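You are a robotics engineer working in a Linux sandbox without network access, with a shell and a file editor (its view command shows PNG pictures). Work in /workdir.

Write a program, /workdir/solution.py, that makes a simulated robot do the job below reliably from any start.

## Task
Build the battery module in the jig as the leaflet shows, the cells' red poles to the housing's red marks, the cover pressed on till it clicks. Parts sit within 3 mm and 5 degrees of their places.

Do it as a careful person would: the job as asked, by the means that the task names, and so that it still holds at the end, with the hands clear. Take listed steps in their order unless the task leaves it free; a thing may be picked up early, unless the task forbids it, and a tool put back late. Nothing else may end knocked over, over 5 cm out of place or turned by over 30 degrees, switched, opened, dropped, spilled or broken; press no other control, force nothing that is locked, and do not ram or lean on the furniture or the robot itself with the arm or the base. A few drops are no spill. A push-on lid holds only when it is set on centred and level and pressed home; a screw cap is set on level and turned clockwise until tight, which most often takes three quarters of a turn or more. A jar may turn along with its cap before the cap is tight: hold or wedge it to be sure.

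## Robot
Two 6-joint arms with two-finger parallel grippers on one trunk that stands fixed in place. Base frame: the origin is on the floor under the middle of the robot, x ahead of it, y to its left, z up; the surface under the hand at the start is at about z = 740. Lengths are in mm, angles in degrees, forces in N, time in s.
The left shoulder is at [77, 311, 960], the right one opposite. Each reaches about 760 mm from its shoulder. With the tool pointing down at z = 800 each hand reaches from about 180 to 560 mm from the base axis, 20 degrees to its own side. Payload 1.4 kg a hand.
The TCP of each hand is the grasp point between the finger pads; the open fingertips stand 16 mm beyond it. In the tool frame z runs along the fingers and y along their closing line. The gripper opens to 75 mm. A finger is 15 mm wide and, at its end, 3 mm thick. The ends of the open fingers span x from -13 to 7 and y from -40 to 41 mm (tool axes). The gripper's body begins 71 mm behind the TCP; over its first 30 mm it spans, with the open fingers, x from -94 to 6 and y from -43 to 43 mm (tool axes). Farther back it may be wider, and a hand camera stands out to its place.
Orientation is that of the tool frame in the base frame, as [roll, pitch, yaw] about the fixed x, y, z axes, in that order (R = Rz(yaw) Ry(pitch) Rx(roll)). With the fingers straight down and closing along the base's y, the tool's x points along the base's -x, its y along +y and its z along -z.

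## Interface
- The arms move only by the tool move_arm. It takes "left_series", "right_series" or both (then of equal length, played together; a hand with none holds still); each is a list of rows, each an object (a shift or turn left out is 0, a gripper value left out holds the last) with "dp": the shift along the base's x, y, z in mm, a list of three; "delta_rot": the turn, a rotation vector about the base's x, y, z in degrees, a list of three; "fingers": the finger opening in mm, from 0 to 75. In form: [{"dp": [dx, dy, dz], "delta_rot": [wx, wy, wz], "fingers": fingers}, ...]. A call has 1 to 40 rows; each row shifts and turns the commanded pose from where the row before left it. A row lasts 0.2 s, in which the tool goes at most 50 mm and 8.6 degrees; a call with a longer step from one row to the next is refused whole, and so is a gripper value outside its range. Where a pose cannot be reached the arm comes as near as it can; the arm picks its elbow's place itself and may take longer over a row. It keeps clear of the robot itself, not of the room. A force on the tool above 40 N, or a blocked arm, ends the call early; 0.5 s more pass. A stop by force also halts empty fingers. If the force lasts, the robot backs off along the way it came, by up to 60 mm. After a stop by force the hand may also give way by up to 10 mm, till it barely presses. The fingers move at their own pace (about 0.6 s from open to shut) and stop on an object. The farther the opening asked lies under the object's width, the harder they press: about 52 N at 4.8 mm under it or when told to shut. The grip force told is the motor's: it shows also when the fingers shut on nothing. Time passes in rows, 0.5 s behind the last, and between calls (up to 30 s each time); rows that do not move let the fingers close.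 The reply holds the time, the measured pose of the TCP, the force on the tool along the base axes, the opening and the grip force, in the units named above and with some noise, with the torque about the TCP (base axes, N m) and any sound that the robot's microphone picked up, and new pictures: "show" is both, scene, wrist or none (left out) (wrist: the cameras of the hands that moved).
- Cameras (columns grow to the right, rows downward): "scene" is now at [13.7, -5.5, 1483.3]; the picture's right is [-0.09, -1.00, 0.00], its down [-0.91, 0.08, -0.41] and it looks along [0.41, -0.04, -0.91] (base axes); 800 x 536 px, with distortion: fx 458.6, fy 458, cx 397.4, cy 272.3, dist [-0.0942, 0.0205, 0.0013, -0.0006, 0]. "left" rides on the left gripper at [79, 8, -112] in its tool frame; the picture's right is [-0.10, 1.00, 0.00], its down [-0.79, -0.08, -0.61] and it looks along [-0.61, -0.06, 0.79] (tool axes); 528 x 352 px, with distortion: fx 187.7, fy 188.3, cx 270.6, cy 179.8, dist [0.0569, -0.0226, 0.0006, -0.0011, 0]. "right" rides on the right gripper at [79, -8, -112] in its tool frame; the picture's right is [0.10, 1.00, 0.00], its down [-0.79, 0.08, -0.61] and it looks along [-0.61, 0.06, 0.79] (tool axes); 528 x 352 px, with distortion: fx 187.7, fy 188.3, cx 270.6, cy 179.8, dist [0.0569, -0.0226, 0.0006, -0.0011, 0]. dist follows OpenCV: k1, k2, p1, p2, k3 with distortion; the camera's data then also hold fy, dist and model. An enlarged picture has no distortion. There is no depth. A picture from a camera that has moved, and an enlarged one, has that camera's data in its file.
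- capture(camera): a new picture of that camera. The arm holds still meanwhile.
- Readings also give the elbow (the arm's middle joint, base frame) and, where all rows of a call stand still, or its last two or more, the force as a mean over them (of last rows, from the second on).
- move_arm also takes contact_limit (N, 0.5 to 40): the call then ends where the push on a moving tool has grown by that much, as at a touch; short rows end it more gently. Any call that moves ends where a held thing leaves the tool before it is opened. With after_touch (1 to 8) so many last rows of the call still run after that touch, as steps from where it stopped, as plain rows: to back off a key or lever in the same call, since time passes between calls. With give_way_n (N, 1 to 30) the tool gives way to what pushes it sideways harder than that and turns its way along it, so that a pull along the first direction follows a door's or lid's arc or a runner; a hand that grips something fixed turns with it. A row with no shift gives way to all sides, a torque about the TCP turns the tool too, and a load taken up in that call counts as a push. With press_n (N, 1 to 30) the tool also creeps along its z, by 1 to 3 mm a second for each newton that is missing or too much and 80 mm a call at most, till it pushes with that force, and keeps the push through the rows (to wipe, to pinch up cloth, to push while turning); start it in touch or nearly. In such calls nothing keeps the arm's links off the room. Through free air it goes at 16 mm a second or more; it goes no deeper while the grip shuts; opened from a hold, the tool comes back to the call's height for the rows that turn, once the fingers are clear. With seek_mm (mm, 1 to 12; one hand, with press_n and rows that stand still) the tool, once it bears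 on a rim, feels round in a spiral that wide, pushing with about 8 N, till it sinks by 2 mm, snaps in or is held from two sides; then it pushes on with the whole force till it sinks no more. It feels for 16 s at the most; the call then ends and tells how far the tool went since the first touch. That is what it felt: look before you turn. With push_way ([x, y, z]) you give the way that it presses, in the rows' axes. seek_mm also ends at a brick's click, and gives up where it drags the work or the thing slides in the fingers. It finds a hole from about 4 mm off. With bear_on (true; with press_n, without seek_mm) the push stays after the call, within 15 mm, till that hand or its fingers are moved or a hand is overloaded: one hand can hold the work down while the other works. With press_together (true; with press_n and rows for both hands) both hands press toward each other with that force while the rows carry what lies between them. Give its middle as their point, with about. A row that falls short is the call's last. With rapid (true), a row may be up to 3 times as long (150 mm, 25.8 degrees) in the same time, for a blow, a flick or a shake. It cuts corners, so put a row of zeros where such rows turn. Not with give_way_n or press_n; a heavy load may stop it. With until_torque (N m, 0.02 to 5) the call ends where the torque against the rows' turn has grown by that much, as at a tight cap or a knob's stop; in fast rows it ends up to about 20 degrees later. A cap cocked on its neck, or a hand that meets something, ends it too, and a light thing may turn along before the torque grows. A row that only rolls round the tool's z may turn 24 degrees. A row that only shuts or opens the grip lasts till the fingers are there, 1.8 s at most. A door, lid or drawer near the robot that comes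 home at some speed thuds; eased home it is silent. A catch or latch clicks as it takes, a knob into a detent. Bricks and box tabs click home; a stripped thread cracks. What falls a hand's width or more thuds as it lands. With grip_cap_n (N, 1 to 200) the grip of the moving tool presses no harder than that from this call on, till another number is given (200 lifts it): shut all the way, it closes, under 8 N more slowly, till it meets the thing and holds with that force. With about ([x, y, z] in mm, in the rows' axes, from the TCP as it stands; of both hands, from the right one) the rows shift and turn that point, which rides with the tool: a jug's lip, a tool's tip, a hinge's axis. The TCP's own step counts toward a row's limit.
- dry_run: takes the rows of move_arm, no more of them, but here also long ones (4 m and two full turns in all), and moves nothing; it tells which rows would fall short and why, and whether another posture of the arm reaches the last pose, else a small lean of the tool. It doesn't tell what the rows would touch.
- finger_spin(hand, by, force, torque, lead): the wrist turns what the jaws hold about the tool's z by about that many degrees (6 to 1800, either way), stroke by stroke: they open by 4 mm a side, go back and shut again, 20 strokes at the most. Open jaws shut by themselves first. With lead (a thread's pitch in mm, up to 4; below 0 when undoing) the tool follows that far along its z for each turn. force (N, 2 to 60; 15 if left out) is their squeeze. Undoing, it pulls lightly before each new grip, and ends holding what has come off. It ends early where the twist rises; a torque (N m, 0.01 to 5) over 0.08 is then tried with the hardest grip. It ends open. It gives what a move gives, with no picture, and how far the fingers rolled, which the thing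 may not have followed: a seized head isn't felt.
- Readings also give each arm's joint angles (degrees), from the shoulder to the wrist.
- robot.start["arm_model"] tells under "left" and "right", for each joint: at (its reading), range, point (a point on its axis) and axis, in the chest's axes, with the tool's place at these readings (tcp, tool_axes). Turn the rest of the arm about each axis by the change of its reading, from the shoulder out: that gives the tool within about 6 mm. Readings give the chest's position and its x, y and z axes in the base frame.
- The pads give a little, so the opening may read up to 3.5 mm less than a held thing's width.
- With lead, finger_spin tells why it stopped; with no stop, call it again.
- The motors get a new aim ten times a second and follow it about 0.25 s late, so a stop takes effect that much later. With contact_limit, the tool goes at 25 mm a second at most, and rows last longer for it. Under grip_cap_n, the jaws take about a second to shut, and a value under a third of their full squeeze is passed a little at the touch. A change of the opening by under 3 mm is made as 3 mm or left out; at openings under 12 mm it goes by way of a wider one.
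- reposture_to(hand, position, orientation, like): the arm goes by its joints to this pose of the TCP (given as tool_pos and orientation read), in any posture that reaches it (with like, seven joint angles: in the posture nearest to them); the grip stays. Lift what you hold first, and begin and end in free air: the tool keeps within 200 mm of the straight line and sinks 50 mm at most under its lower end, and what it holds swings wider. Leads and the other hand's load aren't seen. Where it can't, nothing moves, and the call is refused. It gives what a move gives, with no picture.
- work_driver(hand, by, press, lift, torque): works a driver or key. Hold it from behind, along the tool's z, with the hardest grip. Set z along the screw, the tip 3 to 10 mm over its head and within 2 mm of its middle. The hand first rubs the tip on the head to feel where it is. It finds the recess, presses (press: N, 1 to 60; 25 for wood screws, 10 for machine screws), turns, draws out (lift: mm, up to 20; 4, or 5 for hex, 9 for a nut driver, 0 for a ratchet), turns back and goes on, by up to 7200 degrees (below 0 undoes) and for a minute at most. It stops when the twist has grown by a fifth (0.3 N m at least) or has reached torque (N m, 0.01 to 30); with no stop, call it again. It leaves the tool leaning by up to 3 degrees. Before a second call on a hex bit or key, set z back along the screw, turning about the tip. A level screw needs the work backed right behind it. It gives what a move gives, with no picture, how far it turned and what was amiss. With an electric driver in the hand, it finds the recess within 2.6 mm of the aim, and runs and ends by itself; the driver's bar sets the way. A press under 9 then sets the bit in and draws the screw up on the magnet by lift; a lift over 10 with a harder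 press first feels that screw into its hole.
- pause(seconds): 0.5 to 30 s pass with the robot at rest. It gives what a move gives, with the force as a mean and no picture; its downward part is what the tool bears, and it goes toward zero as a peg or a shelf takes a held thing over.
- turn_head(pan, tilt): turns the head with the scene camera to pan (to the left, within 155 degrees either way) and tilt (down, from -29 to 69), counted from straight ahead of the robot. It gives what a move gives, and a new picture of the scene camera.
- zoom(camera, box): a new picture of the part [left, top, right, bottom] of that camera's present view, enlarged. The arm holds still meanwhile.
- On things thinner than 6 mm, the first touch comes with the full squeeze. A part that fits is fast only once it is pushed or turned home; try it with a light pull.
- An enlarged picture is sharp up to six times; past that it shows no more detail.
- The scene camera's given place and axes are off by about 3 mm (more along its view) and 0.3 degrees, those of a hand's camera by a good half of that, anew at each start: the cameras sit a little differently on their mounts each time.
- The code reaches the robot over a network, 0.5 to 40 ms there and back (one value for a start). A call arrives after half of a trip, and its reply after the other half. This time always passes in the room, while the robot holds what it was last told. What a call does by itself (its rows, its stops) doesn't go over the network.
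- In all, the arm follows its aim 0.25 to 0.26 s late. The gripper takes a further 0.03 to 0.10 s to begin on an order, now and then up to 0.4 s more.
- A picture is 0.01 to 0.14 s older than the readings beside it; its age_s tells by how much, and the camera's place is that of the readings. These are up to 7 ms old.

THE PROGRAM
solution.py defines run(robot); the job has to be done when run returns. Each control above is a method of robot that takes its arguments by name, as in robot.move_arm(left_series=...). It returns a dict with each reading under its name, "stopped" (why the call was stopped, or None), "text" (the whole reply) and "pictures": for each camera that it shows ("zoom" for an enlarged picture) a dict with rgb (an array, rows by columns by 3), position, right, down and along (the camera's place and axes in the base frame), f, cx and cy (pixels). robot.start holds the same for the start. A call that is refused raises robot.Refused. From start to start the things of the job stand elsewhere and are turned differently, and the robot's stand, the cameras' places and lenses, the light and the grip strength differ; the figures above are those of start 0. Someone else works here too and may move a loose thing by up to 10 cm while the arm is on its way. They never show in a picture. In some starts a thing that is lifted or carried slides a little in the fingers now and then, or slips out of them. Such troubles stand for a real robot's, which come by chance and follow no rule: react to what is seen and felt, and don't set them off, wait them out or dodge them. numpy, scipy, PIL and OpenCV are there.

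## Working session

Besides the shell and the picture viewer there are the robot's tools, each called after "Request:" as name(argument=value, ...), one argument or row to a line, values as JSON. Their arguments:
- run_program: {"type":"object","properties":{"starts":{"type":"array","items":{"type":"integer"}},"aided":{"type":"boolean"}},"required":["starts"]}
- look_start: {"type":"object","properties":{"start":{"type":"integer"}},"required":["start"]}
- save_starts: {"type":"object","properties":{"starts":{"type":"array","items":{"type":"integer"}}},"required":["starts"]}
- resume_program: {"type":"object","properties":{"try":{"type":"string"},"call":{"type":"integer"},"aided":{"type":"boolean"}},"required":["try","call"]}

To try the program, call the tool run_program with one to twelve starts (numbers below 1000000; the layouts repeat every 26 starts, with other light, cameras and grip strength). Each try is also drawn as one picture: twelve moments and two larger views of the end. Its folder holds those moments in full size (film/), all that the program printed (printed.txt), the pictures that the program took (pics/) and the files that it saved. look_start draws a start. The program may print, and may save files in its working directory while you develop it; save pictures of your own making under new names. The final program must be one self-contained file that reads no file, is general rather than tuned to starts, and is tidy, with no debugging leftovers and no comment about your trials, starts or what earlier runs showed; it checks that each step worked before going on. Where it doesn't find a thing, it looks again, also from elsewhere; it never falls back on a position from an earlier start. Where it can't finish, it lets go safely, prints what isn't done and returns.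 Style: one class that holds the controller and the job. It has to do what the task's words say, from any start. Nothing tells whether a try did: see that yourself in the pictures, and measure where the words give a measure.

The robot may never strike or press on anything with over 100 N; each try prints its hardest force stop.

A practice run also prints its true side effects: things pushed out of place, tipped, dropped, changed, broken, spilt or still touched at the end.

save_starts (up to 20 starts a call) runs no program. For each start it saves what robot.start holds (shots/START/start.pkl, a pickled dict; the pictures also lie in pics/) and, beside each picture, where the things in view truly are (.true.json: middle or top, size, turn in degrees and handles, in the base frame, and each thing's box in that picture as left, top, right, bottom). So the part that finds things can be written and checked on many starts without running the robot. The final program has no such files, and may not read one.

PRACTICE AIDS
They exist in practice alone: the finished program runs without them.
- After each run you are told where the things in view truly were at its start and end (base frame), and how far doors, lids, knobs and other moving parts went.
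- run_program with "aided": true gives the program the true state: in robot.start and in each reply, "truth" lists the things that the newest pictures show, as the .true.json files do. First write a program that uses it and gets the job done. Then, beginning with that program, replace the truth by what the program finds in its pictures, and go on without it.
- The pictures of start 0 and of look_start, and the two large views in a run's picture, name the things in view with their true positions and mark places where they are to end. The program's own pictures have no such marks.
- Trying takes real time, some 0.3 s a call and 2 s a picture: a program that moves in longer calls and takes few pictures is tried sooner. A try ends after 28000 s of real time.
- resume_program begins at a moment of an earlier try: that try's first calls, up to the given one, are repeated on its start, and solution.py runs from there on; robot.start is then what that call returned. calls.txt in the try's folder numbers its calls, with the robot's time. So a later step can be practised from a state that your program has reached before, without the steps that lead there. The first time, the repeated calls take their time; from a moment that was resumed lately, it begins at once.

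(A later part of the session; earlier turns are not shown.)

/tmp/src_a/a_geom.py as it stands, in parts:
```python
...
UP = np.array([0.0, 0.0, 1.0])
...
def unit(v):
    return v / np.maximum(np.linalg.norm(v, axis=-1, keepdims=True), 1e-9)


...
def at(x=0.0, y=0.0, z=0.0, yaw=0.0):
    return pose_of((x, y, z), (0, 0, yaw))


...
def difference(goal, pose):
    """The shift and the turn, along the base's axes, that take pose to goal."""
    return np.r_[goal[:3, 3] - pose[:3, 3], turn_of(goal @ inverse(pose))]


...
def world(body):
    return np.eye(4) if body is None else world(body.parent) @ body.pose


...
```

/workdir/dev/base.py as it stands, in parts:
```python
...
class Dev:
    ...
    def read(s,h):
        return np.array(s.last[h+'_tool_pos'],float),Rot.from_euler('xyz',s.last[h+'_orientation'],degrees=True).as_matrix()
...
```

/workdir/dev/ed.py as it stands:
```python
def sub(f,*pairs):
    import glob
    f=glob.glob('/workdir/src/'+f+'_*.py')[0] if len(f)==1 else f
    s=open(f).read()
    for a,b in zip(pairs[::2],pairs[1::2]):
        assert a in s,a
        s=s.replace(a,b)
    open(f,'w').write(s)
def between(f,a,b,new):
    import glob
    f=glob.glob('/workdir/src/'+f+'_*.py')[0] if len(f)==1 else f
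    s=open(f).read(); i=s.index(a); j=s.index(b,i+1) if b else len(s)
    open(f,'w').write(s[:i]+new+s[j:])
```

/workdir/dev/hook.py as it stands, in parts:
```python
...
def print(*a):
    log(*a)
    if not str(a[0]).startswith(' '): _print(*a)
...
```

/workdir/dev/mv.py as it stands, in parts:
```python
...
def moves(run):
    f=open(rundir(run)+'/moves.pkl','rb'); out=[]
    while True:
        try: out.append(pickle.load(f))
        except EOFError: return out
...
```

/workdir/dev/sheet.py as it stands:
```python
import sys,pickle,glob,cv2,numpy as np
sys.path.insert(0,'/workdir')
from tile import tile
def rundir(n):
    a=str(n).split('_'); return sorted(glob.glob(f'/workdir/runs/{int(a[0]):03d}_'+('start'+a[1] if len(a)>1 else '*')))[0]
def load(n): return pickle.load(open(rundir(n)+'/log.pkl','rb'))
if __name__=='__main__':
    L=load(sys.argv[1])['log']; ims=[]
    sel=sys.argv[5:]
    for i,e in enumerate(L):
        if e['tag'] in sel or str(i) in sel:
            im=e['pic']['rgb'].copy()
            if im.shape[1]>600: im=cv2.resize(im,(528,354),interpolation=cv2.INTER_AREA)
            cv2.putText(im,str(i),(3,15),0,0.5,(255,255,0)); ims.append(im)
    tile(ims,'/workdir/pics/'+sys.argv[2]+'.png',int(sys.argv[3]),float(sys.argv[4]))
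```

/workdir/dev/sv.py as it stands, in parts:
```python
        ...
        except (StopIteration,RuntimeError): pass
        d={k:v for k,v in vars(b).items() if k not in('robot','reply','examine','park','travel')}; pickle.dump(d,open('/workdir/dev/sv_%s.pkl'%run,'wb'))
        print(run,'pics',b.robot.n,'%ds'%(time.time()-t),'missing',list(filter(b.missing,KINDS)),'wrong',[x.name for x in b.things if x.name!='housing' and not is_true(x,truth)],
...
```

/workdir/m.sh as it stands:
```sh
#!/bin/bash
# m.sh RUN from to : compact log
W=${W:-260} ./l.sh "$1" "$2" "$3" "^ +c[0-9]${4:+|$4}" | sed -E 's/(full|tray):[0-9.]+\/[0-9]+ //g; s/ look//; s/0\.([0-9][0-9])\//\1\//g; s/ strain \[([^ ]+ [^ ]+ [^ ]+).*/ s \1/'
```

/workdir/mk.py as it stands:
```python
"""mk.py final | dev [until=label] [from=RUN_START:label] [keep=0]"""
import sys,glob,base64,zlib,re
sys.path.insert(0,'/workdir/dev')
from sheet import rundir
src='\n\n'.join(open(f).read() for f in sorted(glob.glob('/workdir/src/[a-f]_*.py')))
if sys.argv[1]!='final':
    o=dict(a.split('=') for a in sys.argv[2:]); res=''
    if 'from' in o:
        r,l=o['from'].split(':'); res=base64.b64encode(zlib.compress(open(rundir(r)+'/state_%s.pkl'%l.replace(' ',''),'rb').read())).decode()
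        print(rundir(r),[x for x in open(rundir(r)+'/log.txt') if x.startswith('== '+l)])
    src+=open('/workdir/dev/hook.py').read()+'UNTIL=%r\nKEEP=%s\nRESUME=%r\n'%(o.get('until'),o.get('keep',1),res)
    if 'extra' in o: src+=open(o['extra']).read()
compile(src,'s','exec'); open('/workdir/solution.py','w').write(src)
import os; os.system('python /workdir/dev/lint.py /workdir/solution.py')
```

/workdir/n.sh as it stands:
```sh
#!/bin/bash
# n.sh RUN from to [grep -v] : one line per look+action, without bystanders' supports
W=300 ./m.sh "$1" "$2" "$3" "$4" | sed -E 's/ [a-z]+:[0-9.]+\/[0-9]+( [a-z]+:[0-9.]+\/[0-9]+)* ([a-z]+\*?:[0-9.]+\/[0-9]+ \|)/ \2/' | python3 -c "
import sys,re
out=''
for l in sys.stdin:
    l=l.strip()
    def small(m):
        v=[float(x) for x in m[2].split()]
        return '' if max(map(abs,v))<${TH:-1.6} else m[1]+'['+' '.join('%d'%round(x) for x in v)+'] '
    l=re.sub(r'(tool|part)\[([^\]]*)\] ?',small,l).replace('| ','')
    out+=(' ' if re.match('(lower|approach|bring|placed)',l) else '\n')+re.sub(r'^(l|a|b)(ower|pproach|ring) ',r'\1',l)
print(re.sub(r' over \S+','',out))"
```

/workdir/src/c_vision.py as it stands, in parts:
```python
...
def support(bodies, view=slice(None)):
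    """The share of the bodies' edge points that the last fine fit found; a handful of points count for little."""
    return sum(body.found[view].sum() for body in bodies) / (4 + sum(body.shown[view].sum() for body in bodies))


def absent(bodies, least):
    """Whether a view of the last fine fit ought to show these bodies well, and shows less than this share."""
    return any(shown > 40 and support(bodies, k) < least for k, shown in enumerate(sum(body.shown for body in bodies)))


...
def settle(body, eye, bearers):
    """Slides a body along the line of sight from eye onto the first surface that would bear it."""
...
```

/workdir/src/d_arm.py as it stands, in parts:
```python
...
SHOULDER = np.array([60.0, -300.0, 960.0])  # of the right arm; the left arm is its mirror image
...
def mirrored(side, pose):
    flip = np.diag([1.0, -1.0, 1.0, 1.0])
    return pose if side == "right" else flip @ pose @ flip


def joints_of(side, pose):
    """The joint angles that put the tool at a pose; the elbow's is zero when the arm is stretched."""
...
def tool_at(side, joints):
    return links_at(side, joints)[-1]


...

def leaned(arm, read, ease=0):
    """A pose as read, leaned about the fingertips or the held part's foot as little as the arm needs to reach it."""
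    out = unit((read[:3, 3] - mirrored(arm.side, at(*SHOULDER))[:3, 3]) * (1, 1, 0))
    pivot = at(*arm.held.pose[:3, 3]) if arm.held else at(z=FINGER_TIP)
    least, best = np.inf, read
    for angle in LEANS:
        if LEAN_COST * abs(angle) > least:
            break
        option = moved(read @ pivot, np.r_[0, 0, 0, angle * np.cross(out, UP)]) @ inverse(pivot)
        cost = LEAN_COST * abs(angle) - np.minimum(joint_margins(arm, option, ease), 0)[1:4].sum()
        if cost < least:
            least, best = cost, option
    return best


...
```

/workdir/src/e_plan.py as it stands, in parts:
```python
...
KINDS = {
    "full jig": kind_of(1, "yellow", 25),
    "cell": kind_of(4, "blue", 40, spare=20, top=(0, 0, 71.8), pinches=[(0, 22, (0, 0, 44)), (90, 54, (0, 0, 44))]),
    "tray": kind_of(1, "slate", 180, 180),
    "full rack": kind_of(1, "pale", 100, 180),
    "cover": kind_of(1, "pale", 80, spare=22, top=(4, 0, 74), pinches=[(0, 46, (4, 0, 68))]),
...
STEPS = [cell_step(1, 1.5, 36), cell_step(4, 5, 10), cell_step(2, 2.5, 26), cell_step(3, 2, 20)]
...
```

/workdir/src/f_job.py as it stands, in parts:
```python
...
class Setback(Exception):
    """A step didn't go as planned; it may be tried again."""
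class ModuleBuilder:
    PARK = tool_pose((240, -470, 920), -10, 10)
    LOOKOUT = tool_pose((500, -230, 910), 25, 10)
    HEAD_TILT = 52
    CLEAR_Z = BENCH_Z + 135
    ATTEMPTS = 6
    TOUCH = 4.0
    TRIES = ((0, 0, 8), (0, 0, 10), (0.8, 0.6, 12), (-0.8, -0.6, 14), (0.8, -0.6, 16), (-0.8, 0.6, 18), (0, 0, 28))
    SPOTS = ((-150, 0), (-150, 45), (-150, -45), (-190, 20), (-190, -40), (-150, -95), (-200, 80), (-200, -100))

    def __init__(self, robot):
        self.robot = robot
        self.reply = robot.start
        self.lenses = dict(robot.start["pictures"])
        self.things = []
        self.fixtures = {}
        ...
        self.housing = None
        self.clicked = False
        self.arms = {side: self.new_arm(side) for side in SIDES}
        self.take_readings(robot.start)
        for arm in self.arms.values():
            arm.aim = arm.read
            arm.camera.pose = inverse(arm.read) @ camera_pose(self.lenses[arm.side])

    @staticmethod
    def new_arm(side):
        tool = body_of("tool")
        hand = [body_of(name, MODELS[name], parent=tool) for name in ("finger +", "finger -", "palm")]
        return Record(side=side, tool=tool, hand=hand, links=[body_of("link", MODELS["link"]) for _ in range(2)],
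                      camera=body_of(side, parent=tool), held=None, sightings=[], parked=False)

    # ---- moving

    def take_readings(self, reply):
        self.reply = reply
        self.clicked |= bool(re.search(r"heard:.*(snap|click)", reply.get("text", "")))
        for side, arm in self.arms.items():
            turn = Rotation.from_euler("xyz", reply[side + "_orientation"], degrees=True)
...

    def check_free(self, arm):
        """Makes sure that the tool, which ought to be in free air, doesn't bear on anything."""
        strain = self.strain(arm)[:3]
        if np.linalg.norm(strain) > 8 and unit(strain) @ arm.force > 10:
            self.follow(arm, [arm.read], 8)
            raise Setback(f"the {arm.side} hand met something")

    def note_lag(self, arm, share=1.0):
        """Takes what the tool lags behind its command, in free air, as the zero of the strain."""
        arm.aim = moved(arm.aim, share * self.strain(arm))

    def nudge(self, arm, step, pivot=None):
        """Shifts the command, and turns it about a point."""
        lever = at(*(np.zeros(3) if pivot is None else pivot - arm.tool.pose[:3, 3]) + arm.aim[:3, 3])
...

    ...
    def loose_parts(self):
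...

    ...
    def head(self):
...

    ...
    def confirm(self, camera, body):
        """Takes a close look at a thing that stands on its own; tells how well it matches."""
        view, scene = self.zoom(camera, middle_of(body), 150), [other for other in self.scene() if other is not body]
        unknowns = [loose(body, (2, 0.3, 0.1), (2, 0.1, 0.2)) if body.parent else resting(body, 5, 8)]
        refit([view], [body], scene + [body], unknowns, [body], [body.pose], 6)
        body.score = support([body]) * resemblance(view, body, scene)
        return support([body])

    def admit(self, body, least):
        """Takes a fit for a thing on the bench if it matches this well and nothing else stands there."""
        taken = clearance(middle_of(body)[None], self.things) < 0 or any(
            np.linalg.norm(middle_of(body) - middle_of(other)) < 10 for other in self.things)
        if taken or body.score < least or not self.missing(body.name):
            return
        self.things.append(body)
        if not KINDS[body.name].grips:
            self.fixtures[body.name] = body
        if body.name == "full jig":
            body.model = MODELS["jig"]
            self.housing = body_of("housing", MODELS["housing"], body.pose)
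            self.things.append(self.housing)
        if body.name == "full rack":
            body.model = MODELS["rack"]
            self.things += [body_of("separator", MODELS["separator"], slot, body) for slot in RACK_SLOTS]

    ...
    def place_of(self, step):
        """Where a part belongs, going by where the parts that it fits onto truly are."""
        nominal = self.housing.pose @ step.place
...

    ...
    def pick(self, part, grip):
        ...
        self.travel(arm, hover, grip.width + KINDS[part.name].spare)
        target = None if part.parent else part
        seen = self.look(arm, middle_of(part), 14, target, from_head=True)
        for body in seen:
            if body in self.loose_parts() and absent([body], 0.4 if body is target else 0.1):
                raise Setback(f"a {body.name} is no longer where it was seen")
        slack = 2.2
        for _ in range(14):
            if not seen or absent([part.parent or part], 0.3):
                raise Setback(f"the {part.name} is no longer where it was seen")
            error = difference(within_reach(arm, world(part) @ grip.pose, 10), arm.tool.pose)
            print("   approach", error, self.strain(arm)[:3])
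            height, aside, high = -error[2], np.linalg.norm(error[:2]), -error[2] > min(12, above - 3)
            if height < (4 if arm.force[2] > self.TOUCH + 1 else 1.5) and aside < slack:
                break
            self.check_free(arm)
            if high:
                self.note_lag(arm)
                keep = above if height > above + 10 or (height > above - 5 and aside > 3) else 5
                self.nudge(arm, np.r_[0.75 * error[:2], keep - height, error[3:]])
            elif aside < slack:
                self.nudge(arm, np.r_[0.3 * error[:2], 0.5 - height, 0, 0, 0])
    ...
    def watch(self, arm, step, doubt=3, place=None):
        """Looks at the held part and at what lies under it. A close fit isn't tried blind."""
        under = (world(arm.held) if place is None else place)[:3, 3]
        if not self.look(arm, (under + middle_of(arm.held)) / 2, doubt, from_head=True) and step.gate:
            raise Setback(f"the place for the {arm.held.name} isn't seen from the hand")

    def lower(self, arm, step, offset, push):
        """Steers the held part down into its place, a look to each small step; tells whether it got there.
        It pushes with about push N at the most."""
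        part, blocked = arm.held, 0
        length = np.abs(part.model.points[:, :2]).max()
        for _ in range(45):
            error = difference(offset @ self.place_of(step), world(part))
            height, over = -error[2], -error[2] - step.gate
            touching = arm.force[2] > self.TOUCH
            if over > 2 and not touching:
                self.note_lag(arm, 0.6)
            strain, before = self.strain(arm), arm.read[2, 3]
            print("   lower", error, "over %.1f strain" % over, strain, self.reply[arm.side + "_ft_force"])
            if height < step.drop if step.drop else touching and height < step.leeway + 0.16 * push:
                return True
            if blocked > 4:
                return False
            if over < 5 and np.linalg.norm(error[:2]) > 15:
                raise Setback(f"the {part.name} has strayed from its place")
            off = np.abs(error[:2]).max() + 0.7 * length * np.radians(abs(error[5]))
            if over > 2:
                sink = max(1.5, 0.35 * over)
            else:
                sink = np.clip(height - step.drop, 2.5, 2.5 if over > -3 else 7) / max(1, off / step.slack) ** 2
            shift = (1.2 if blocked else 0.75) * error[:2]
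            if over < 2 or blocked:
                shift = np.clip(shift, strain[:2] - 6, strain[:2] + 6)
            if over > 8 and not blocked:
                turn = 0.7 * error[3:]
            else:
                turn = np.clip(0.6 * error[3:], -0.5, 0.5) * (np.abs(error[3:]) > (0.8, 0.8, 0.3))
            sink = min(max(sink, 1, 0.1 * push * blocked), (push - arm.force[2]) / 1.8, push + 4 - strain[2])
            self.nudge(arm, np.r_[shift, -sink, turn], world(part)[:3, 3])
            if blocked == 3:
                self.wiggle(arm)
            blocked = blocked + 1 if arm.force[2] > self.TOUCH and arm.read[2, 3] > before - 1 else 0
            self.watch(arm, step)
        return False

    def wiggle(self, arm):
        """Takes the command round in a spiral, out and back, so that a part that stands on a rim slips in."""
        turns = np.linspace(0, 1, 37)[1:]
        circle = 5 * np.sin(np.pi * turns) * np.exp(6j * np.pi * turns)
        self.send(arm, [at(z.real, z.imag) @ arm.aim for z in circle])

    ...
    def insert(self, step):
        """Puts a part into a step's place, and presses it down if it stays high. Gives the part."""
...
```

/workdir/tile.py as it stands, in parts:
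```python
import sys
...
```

View /workdir/pics/a.png

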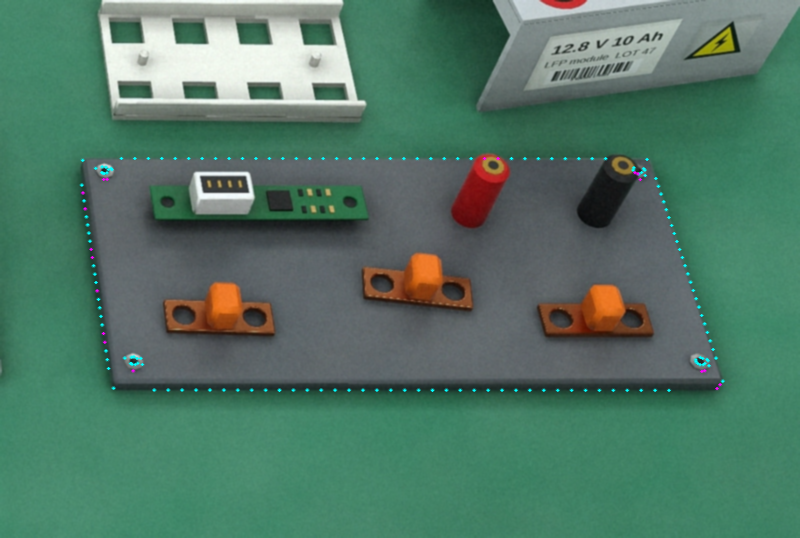

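```bash
cd /workdir && cat > /tmp/e4.py <<'EOF'
import sys; sys.path.insert(0,'/workdir/dev')
from ed import *
sub('f','''unknowns, [body], [body.pose], 6)''','''unknowns, [body], [body.pose, body.pose @ at(yaw=2)], 6)''',
'''        self.things.append(body)
        if not KINDS[body.name].grips:
            self.fixtures[body.name] = body
''','''        if not KINDS[body.name].grips:
            self.fixtures[body.name] = body
            for part in self.loose_parts():
                if not part.parent:
                    settle(part, world(self.head())[:3, 3], self.fixtures.values())
        self.things.append(body)
''','''            if not seen or absent([part.parent or part], 0.3):''','''            if not seen or absent([part.parent or part], 0.3) or (target and support([target]) < 0.25):''',
'''            raise Setback(f"the place for the {arm.held.name} isn't seen from the hand")
''','''            raise Setback(f"the place for the {arm.held.name} isn't seen from the hand")
        if step.gate and absent([arm.held], 0.15):
            raise Setback(f"the {arm.held.name} doesn't sit in the fingers as it should")
''')
EOF
python /tmp/e4.py; ./n.sh 30_2 'bar 3' 'bar 2' 'has|examine' | cut -c1-150 | head -50
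```

```text
== bar 3 call 1139 t 1451
#375 choose [484.1 -293.8 747.9 -0 0 -1.6] right merit 14.7 q [1.2 32.7 103.6 13.8 -1.4 2.4] 0.0s
#376 d14 bar:81/158 T[4 6 -0 0 0.] a[4 -0.5 -42.4 0.4 -1.1 1.4] [0 0 0.]
#377 d4 bar:85/76 T[4 6 0 1 0.] a[-0.7 -1.4 -18.4 -0.2 0.1 -0.7] [2.1 2.1 -0 ]
#378 d4 bar:79/54 T[4 7 -0 1 0.] a[-0.8 -1.6 -5.1 -0.1 0.5 -0.6] [0.2 0.4 0 ]
#379 d4 bar:73/51 T[4 7 -0 1 0.] a[-0.7 -1.6 -0.2 -0.1 0.4 0.1] [0.8 1.2 -0.6]
#380 d8 bar*:74/43 T[6 8 0 -2 1.]
#381 d12 bar*:89/42 T[5 3 -1 -1 2.] b[-4.3 0.1 -0.5 -0.9 2 -0.8] [0 0 0.] l[-4.5 0.1 -45.5 -0.9 2 -0.9] s 0 0 0
#382 d3 bar*:84/46 T[5 3 -2 -1 1.] l[-1.9 0.3 -40.8 -0.2 0.9 -0.2] s 0 0.2 0.1
#383 d3 bar*:72/49 T[5 3 -2 -1 0.] l[-1.1 0.1 -36.8 -0 0.4 -0 ] s 0.1 0 0.7
#384 d3 bar*:85/61 T[5 2 -1 -0 1.] l[2.1 0.6 -30.5 0.2 -0.5 0.1] s -0.7 -0.2 -0.6
#385 d3 bar*:81/63 T[5 2 -1 -0 1.] l[2.9 0.9 -26 0.2 -1.3 0.1] s -1.1 -0.4 0.1
#386 d3 bar*:71/54 T[4 2 -1 -0 1.] l[1.6 0.5 -17.4 -0.4 -0.5 -0 ] s -1 -0.3 -1.5
#387 d3 bar*:76/58 T[5 2 -1 -0 0.] l[0.2 -0.4 -18.1 -0.1 0.1 -0.2] s 0 -0.1 0.3
#388 d3 bar*:70/56 T[4 2 -1 -0 0.] l[0.5 -0.6 -17.3 -0.6 0.3 -0.2] s -0.1 0.2 0.7
#389 d3 bar*:67/57 T[4 3 -1 0 0.] l[-0.4 -1 -15.4 -0.2 0.5 -0.4] s 0.1 0.2 0.5
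#390 d3 bar*:56/73 T[5 2 -2 -0 0.] l[0.2 -0.4 -11.8 -0.1 0.9 -0.3] s -0.8 0.8 -0.7
#391 d3 bar*:65/80 T[5 2 -1 0 0.] l[-1.1 -1.4 -10.2 -0 1 -0.4] s 1.4 1.2 -0.3
#392 d3 bar*:61/75 T[4 3 -0 -0 0.] l[-2.2 -2 -10 0 1.3 -0.2] s 3.7 2.1 0.4
#393 d3 bar*:65/78 T[5 3 -0 -0 0.] l[-2.7 -0.9 -10 0 1.4 -0.2] s 5.3 2.3 1.4
#394 d3 bar*:63/80 T[5 3 -0 -0 1.] l[-2.7 -0.9 -10.1 -0.2 1.2 -0.1] s 6 2.8 2.2
#395 d3 bar*:68/77 T[5 3 -0 -0 1.] l[-2.9 -0.8 -10 -0 0.9 -0.1] s 6 3.4 3
#396 d3 bar*:63/78 T[5 2 -1 -0 1.] l[-3.6 -0.6 -9.9 -0.3 0.4 -0.3] s 6.6 3.7 3.9
#397 d3 bar*:67/79 T[5 3 -0 -0 2.] l[-3.7 -0.4 -10.1 -0.5 -0 -0.3] s 6.3 4 4.7
#398 d3 bar*:64/79 T[4 3 -0 0 2.] l[-3.9 -0.3 -10.1 -0.6 -0.1 -0.4] s 6.3 4.4 5.1
#399 d3 bar*:78/61 T[4 3 -0 -1 1.] l[-8.1 1.5 -10.1 -0.3 0.5 0.3] s 9.5 3.8 5.9
#400 d3 bar*:76/58 T[5 3 -1 -1 1.] l[-8.2 1.5 -9.9 -0.1 -0.2 0.4] s 6.5 2.6 6.5
#401 d3 bar*:78/61 T[5 2 -1 -1 1.] l[-8.4 1.3 -9.8 -0.2 -0.7 0.2] s 6.1 1.7 6.6
#402 d3 bar*:78/64 T[5 2 -1 -0 1.] l[-8.6 1.4 -9.8 0.2 -1 0.3] s 5.7 0.6 7.2
#403 d21 bar*:71/52 tool[1 -2 0 0 0 0] T[4 2 -0 0 0.] 3.1s
#404 d12 bar*:71/52 tool[1 -2 0 0 0 0] T[4 2 -0 0 0.] 4.2s
#405 d3 bar*:71/52 tool[1 -2 0 0 0 0] T[4 2 -0 0 0.] 5.1s l[-14.6 -0.5 -8.2 -0.3 0.3 0.6] s 12 2.5 5.3
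#406 d21 bar*:73/29 tool[-1 3 -1 0 -1 1] T[5 3 -2 -1 1.]
#407 d12 bar*:73/29 tool[-1 3 -1 0 -1 1] T[5 3 -2 -1 1.] 2.9s
#408 d3 bar*:73/29 tool[-1 3 -1 0 -1 1] T[5 3 -2 -1 1.] 3.8s l[-17.2 -0.6 -6.4 -1 -0.2 0.8] s 7.6 0.7 6.2
#409 d12 bar*:73/69 tool[0 0 2 0 0 1] T[1 0 -1 0 0.] b[3.1 3.3 0.2 0.1 -0.3 -0.3] [0 0 0.] l[3.2 3.2 -24.8 0.1 -0.3 -0.3] s 0 0 0
#410 d3 bar*:89/76 T[5 3 -0 0 0.] l[-2.3 -0.1 -20.6 -0.3 0.5 -0.2] s 0.8 0.7 0
#411 d3 bar*:83/74 T[5 3 -0 0 1.] l[-2.7 -0.7 -18.6 -0.4 0.8 -0.4] s 1 0.5 0.2
#412 d3 bar*:82/74 T[5 3 -0 -1 0.] l[-3.2 -1.9 -16.9 -0.3 0.6 -0.4] s 1.6 0.8 0.3
#413 d3 bar*:82/76 T[5 3 -0 -1 0.] l[1.2 1.2 -12.8 0.2 -0.1 -0.5] s -0.3 -0.2 -0.4
#414 d3 bar*:82/76 T[5 3 -1 -1 1.] l[2.1 1.7 -9.8 0.5 -0.4 -0.3] s -0.8 -0.7 0.1
#415 d3 bar*:85/68 T[5 3 -1 -0 0.] l[0.1 -0.3 -7.2 0.1 -0.6 0.2] s 0 -0.1 0.1
#416 d3 bar*:80/70 T[5 3 -1 -0 0.] l[-0.2 -0.7 -5.1 -0 -0.4 0.1] s 0 0.2 0.2
#417 d3 bar*:69/60 T[5 3 -1 -0 0.] l[-0.4 -0.7 -3.1 -0.2 -0.3 0.3] s 0.3 0.2 0
#418 d3 bar*:68/59 T[4 3 -0 -1 0.] l[0.6 -0 -1.8 -0.1 -0.2 0.5] s 0.1 -0.4 -0.1
#419 d3 bar*:76/63 T[5 3 -0 -0 0.] l[-0.1 -0.6 0.5 -0.3 -0.1 0.2] s 0.1 -0.2 0
#420 d3 bar*:77/61 T[5 3 -0 -0 1.] l[-1.1 -0.9 0.5 -0.4 0.2 0.2] s 1.1 0.9 2
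#421 stock 7 pictures
#422 choose [372.1 -90.4 740 0 -0 30.1] right merit 14.7 q [34.5 26.9 116.8 6.4 -2.2 3.8] 0.0s
```

```bash
cd /workdir/dev && cat mv.py; cat > t33.py <<'EOF'
from lib import *
from mv import moves
def jac(side,read):
    q=joints_of(side,read); return np.array([difference(tool_at(side,q+e*.01),tool_at(side,q))/.01 for e in np.eye(6)]).T
X=[];Y=[]
for r in ['30_%d'%k for k in (0,1,2,4,9,10,12,13)]+['29_%d'%k for k in (3,5,6,7,8,11)]:
    m=list(moves(r)); x=[];y=[]
    for a,b in zip(m,m[1:]):
        if a['who'][1]==b['who'][1]=='press' or (a['who'][1]=='press' and b['who'][1]=='draw_back'):
            f=lambda k:(joints_of('right',k['read'])-joints_of('right',k['aims'][-1]), jac('right',k['read']).T@np.r_[np.array(k['F'])*57.3/1000,k['T']])
            (d0,t0),(d1,t1)=f(a),f(b); x.append(d1-d0); y.append(t1-t0)
    x,y=np.array(x),np.array(y); print(r,len(x),(x*y).sum(0)/(x*x).sum(0),[round(np.corrcoef(x[:,j],y[:,j])[0,1],2) for j in range(6)])
    X.append(x);Y.append(y)
x,y=np.vstack(X),np.vstack(Y); K=(x*y).sum(0)/(x*x).sum(0); print(K)
for step in STEPS:
    g=step.grips[0]; p=at(515,-50,748)@step.place@g.pose; J=jac(g.side,p)
    J[:3]+=np.cross(np.radians(J[3:].T),(at(515,-50,748)@step.place)[:3,3]-p[:3,3]).T
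    C=J[:3]@np.diag(1/K)@J[:3].T*57.3/1000
    print(step.label,'mm per N of Fz',C[:,2],'K col z',np.linalg.inv(C)[:,2],'diagC',np.diag(C))
EOF
python t33.py
```

```text
from lib import *
def moves(run):
    f=open(rundir(run)+'/moves.pkl','rb'); out=[]
    while True:
        try: out.append(pickle.load(f))
        except EOFError: return out
if __name__=='__main__':
    M=moves(sys.argv[1]); prev={}
    for m in M:
        a=joints_of(m['side'],m['aims'][-1]); r=joints_of(m['side'],m['read'])
        if int(sys.argv[2])<=m['n']<=int(sys.argv[3]) and m['side'] in prev:
            f=lambda v:' '.join('%5.2f'%x for x in v)
            print(m['n'],m['who'][1][:5],len(m['aims']),'d',f(a-prev[m['side']]),'| lag',f(r-a))
        prev[m['side']]=a
    print(a)
30_0 9 [0.34 5.43 0.34 1.54 0.56 0.05] [np.float64(0.09), np.float64(0.66), np.float64(0.04), np.float64(0.37), np.float64(0.45), np.float64(0.1)]
30_1 9 [-7.84  5.13  1.52  1.01 -0.21  0.2 ] [np.float64(-0.86), np.float64(0.84), np.float64(0.34), np.float64(0.37), np.float64(-0.1), np.float64(0.34)]
30_2 8 [-2.37  4.51  0.6   1.14 -0.13  0.03] [np.float64(-0.53), np.float64(0.9), np.float64(0.07), np.float64(0.47), np.float64(0.15), np.float64(0.17)]
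30_4 8 [-0.1   7.65  1.29 -0.25  1.02 -0.17] [np.float64(-0.02), np.float64(0.89), np.float64(0.21), np.float64(-0.12), np.float64(0.77), np.float64(-0.56)]
30_9 9 [-4.11  6.98 -2.82  2.95  0.82  0.29] [np.float64(-0.5), np.float64(0.85), np.float64(-0.26), np.float64(0.55), np.float64(0.62), np.float64(0.32)]
30_10 7 [-3.08  5.07  1.46  1.21  1.13  0.69] [np.float64(-0.86), np.float64(0.96), np.float64(0.5), np.float64(0.56), np.float64(0.73), np.float64(0.85)]
30_12 7 [-5.09  7.2   0.63 -0.17  2.2   0.17] [np.float64(-0.23), np.float64(0.89), np.float64(0.09), np.float64(-0.06), np.float64(0.68), np.float64(0.4)]
30_13 9 [ 0.68  5.67  1.97  0.22 -1.55 -0.12] [np.float64(0.23), np.float64(0.91), np.float64(0.39), np.float64(0.2), np.float64(-0.71), np.float64(-0.34)]
29_3 9 [ 0.9   7.69 -4.24  3.23  0.18  0.18] [np.float64(0.08), np.float64(0.97), np.float64(-0.33), np.float64(0.44), np.float64(0.1), np.float64(0.16)]
29_5 6 [ 0.66 10.62 -3.25  0.3  -1.05 -0.18] [np.float64(0.22), np.float64(0.94), np.float64(-0.26), np.float64(0.06), np.float64(-0.69), np.float64(-0.1)]
29_6 8 [ 1.55  6.6   1.83 -0.91 -0.06 -0.03] [np.float64(0.26), np.float64(0.92), np.float64(0.26), np.float64(-0.46), np.float64(-0.08), np.float64(-0.02)]
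29_7 11 [-2.67  5.66 -3.17  1.9   0.26  0.22] [np.float64(-0.37), np.float64(0.88), np.float64(-0.27), np.float64(0.25), np.float64(0.1), np.float64(0.28)]
29_8 11 [ 4.83 13.58  8.14 -2.78  0.05  1.04] [np.float64(0.56), np.float64(0.95), np.float64(0.72), np.float64(-0.75), np.float64(0.11), np.float64(0.41)]
29_11 26 [1.42 6.71 1.4  0.16 0.31 0.18] [np.float64(0.32), np.float64(0.87), np.float64(0.27), np.float64(0.07), np.float64(0.49), np.float64(0.22)]
[-0.25  6.79  0.85  0.23  0.24  0.16]
cell 1 mm per N of Fz [2.79 2.44 2.97] K col z [-0.2  -0.08  0.6 ] diagC [ 3.44 -9.95  2.97]
cell 4 mm per N of Fz [1.84 0.62 1.89] K col z [-0.11 -0.06  0.65] diagC [ 6.16 -9.19  1.89]
cell 2 mm per N of Fz [2.46 1.85 2.43] K col z [-0.18 -0.07  0.64] diagC [ 4.57 -9.44  2.43]
cell 3 mm per N of Fz [2.27 1.4  2.16] K col z [-0.16 -0.07  0.67] diagC [ 5.61 -9.32  2.16]
separator 1 mm per N of Fz [ 4.22 -2.74  4.14] K col z [-0.33  0.29  0.77] diagC [-1.54 -7.84  4.14]
separator 2 mm per N of Fz [ 4.03 -2.77  4.19] K col z [-0.29  0.27  0.69] diagC [-3.16 -7.72  4.19]
separator 3 mm per N of Fz [ 3.82 -2.76  4.24] K col z [-0.24  0.24  0.61] diagC [-4.86 -7.65  4.24]
frame mm per N of Fz [2.33 1.19 2.41] K col z [-0.21 -0.12  0.67] diagC [  1.83 -10.7    2.41]
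board mm per N of Fz [3.25 1.5  3.16] K col z [-0.33 -0.21  0.75] diagC [  0.89 -10.3    3.16]
bar 1 mm per N of Fz [3.17 1.68 3.3 ] K col z [-0.3 -0.2  0.7] diagC [ -0.01 -11.42   3.3 ]
bar 3 mm per N of Fz [3.48 1.52 3.24] K col z [-0.38 -0.2   0.82] diagC [  2.49 -11.75   3.24]
bar 2 mm per N of Fz [3.32 1.75 3.08] K col z [-0.37 -0.24  0.86] diagC [ 1.34 -9.15  3.08]
red pillar mm per N of Fz [2.36 2.09 2.98] K col z [-0.23 -0.11  0.6 ] diagC [  0.85 -10.17   2.98]
black pillar mm per N of Fz [1.53 0.58 1.86] K col z [-0.12 -0.07  0.66] diagC [ 3.81 -9.56  1.86]
cover mm per N of Fz [4.28 2.16 3.54] K col z [-0.3  -0.2   0.77] diagC [ 3.59 -7.82  3.54]
```

```bash
cd /workdir && cat > /tmp/e5.py <<'EOF'
import sys; sys.path.insert(0,'/workdir/dev')
from ed import *
sub('d','''def leaned(arm, read, ease=0):''','''def outward(arm, pose):
    return unit((pose[:3, 3] - mirrored(arm.side, at(*SHOULDER))[:3, 3]) * (1, 1, 0))


def leaned(arm, read, ease=0):''','''    out = unit((read[:3, 3] - mirrored(arm.side, at(*SHOULDER))[:3, 3]) * (1, 1, 0))
    pivot''','''    axis = np.cross(outward(arm, read), UP)
    pivot''','angle * np.cross(out, UP)]','angle * axis]')
between('f','    def lower(','    def wiggle','''    def lower(self, arm, step, offset, push):
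        """Steers the held part down into its place, a look to each small step; tells whether it got there.
        It pushes with about push N at the most."""
        part, blocked = arm.held, 0
        length = np.abs(part.model.points[:, :2]).max()
        for _ in range(45):
            error = difference(offset @ self.place_of(step), world(part))
            height, over, before = -error[2], -error[2] - step.gate, arm.read[2, 3]
            off = (np.abs(error[:2]).max() + 0.7 * length * np.radians(abs(error[5]))) / step.slack
            if over > 2 and not self.touching(arm):
                self.note_lag(arm, 0.6)
            print("   lower", error, "over %.1f strain" % over, self.strain(arm), self.reply[arm.side + "_ft_force"])
            if height < step.drop if step.drop else self.touching(arm) and height < step.leeway + 0.16 * push:
                return True
            if blocked > (1 if off > 2.5 else 4):
                return False
            if over < 5 and np.linalg.norm(error[:2]) > 15:
                raise Setback(f"the {part.name} has strayed from its place")
            if over > 2:
                sink = max(1.5, 0.35 * over)
            else:
                sink = np.clip(height - step.drop, 2.5, 2.5 if over > -3 else 7) / max(1, off) ** 2
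            sink = max(sink, 1, 0.1 * push * blocked)
            self.steer(arm, error, min(sink, (push - arm.force[2]) / 1.8, push + 4 - self.strain(arm)[2]), over)
            if blocked == 3:
                self.wiggle(arm)
            blocked = blocked + 1 if self.touching(arm) and arm.read[2, 3] > before - 1 else 0
            self.watch(arm, step)
        return False

    def steer(self, arm, error, sink, over):
        """One step down that lessens the held part's error. Near a close fit, over mm above it, the step is gentler.
        The soft wrist gives way outwards under a push, so the command is drawn in as the push grows."""
        strain, shift, turn = self.strain(arm), 0.75 * error[:2], 0.7 * error[3:]
        if self.touching(arm):
            out = outward(arm, arm.read)[:2]
            shift, strain[:2] = 1.2 * error[:2] - sink * out, strain[:2] - max(0, strain[2]) * out
        if over < 2 or self.touching(arm):
            shift = np.clip(shift, strain[:2] - 6, strain[:2] + 6)
        if over < 8 or self.touching(arm):
            turn = np.clip(0.6 * error[3:], -0.5, 0.5) * (np.abs(error[3:]) > (0.8, 0.8, 0.3))
        self.nudge(arm, np.r_[shift, -sink, turn], world(arm.held)[:3, 3])

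''')
sub('f','''    TOUCH = 4.0
''','','''    def check_free(self, arm):''','''    @staticmethod
    def touching(arm):
        """Whether the tool is pushed up by more than the joints' friction accounts for."""
        return arm.force[2] > 4

    def check_free(self, arm):''','(4 if arm.force[2] > self.TOUCH + 1 else 1.5)','(4 if self.touching(arm) else 1.5)')
EOF
python /tmp/e5.py; python mk.py dev
```

```text
(no output)
```

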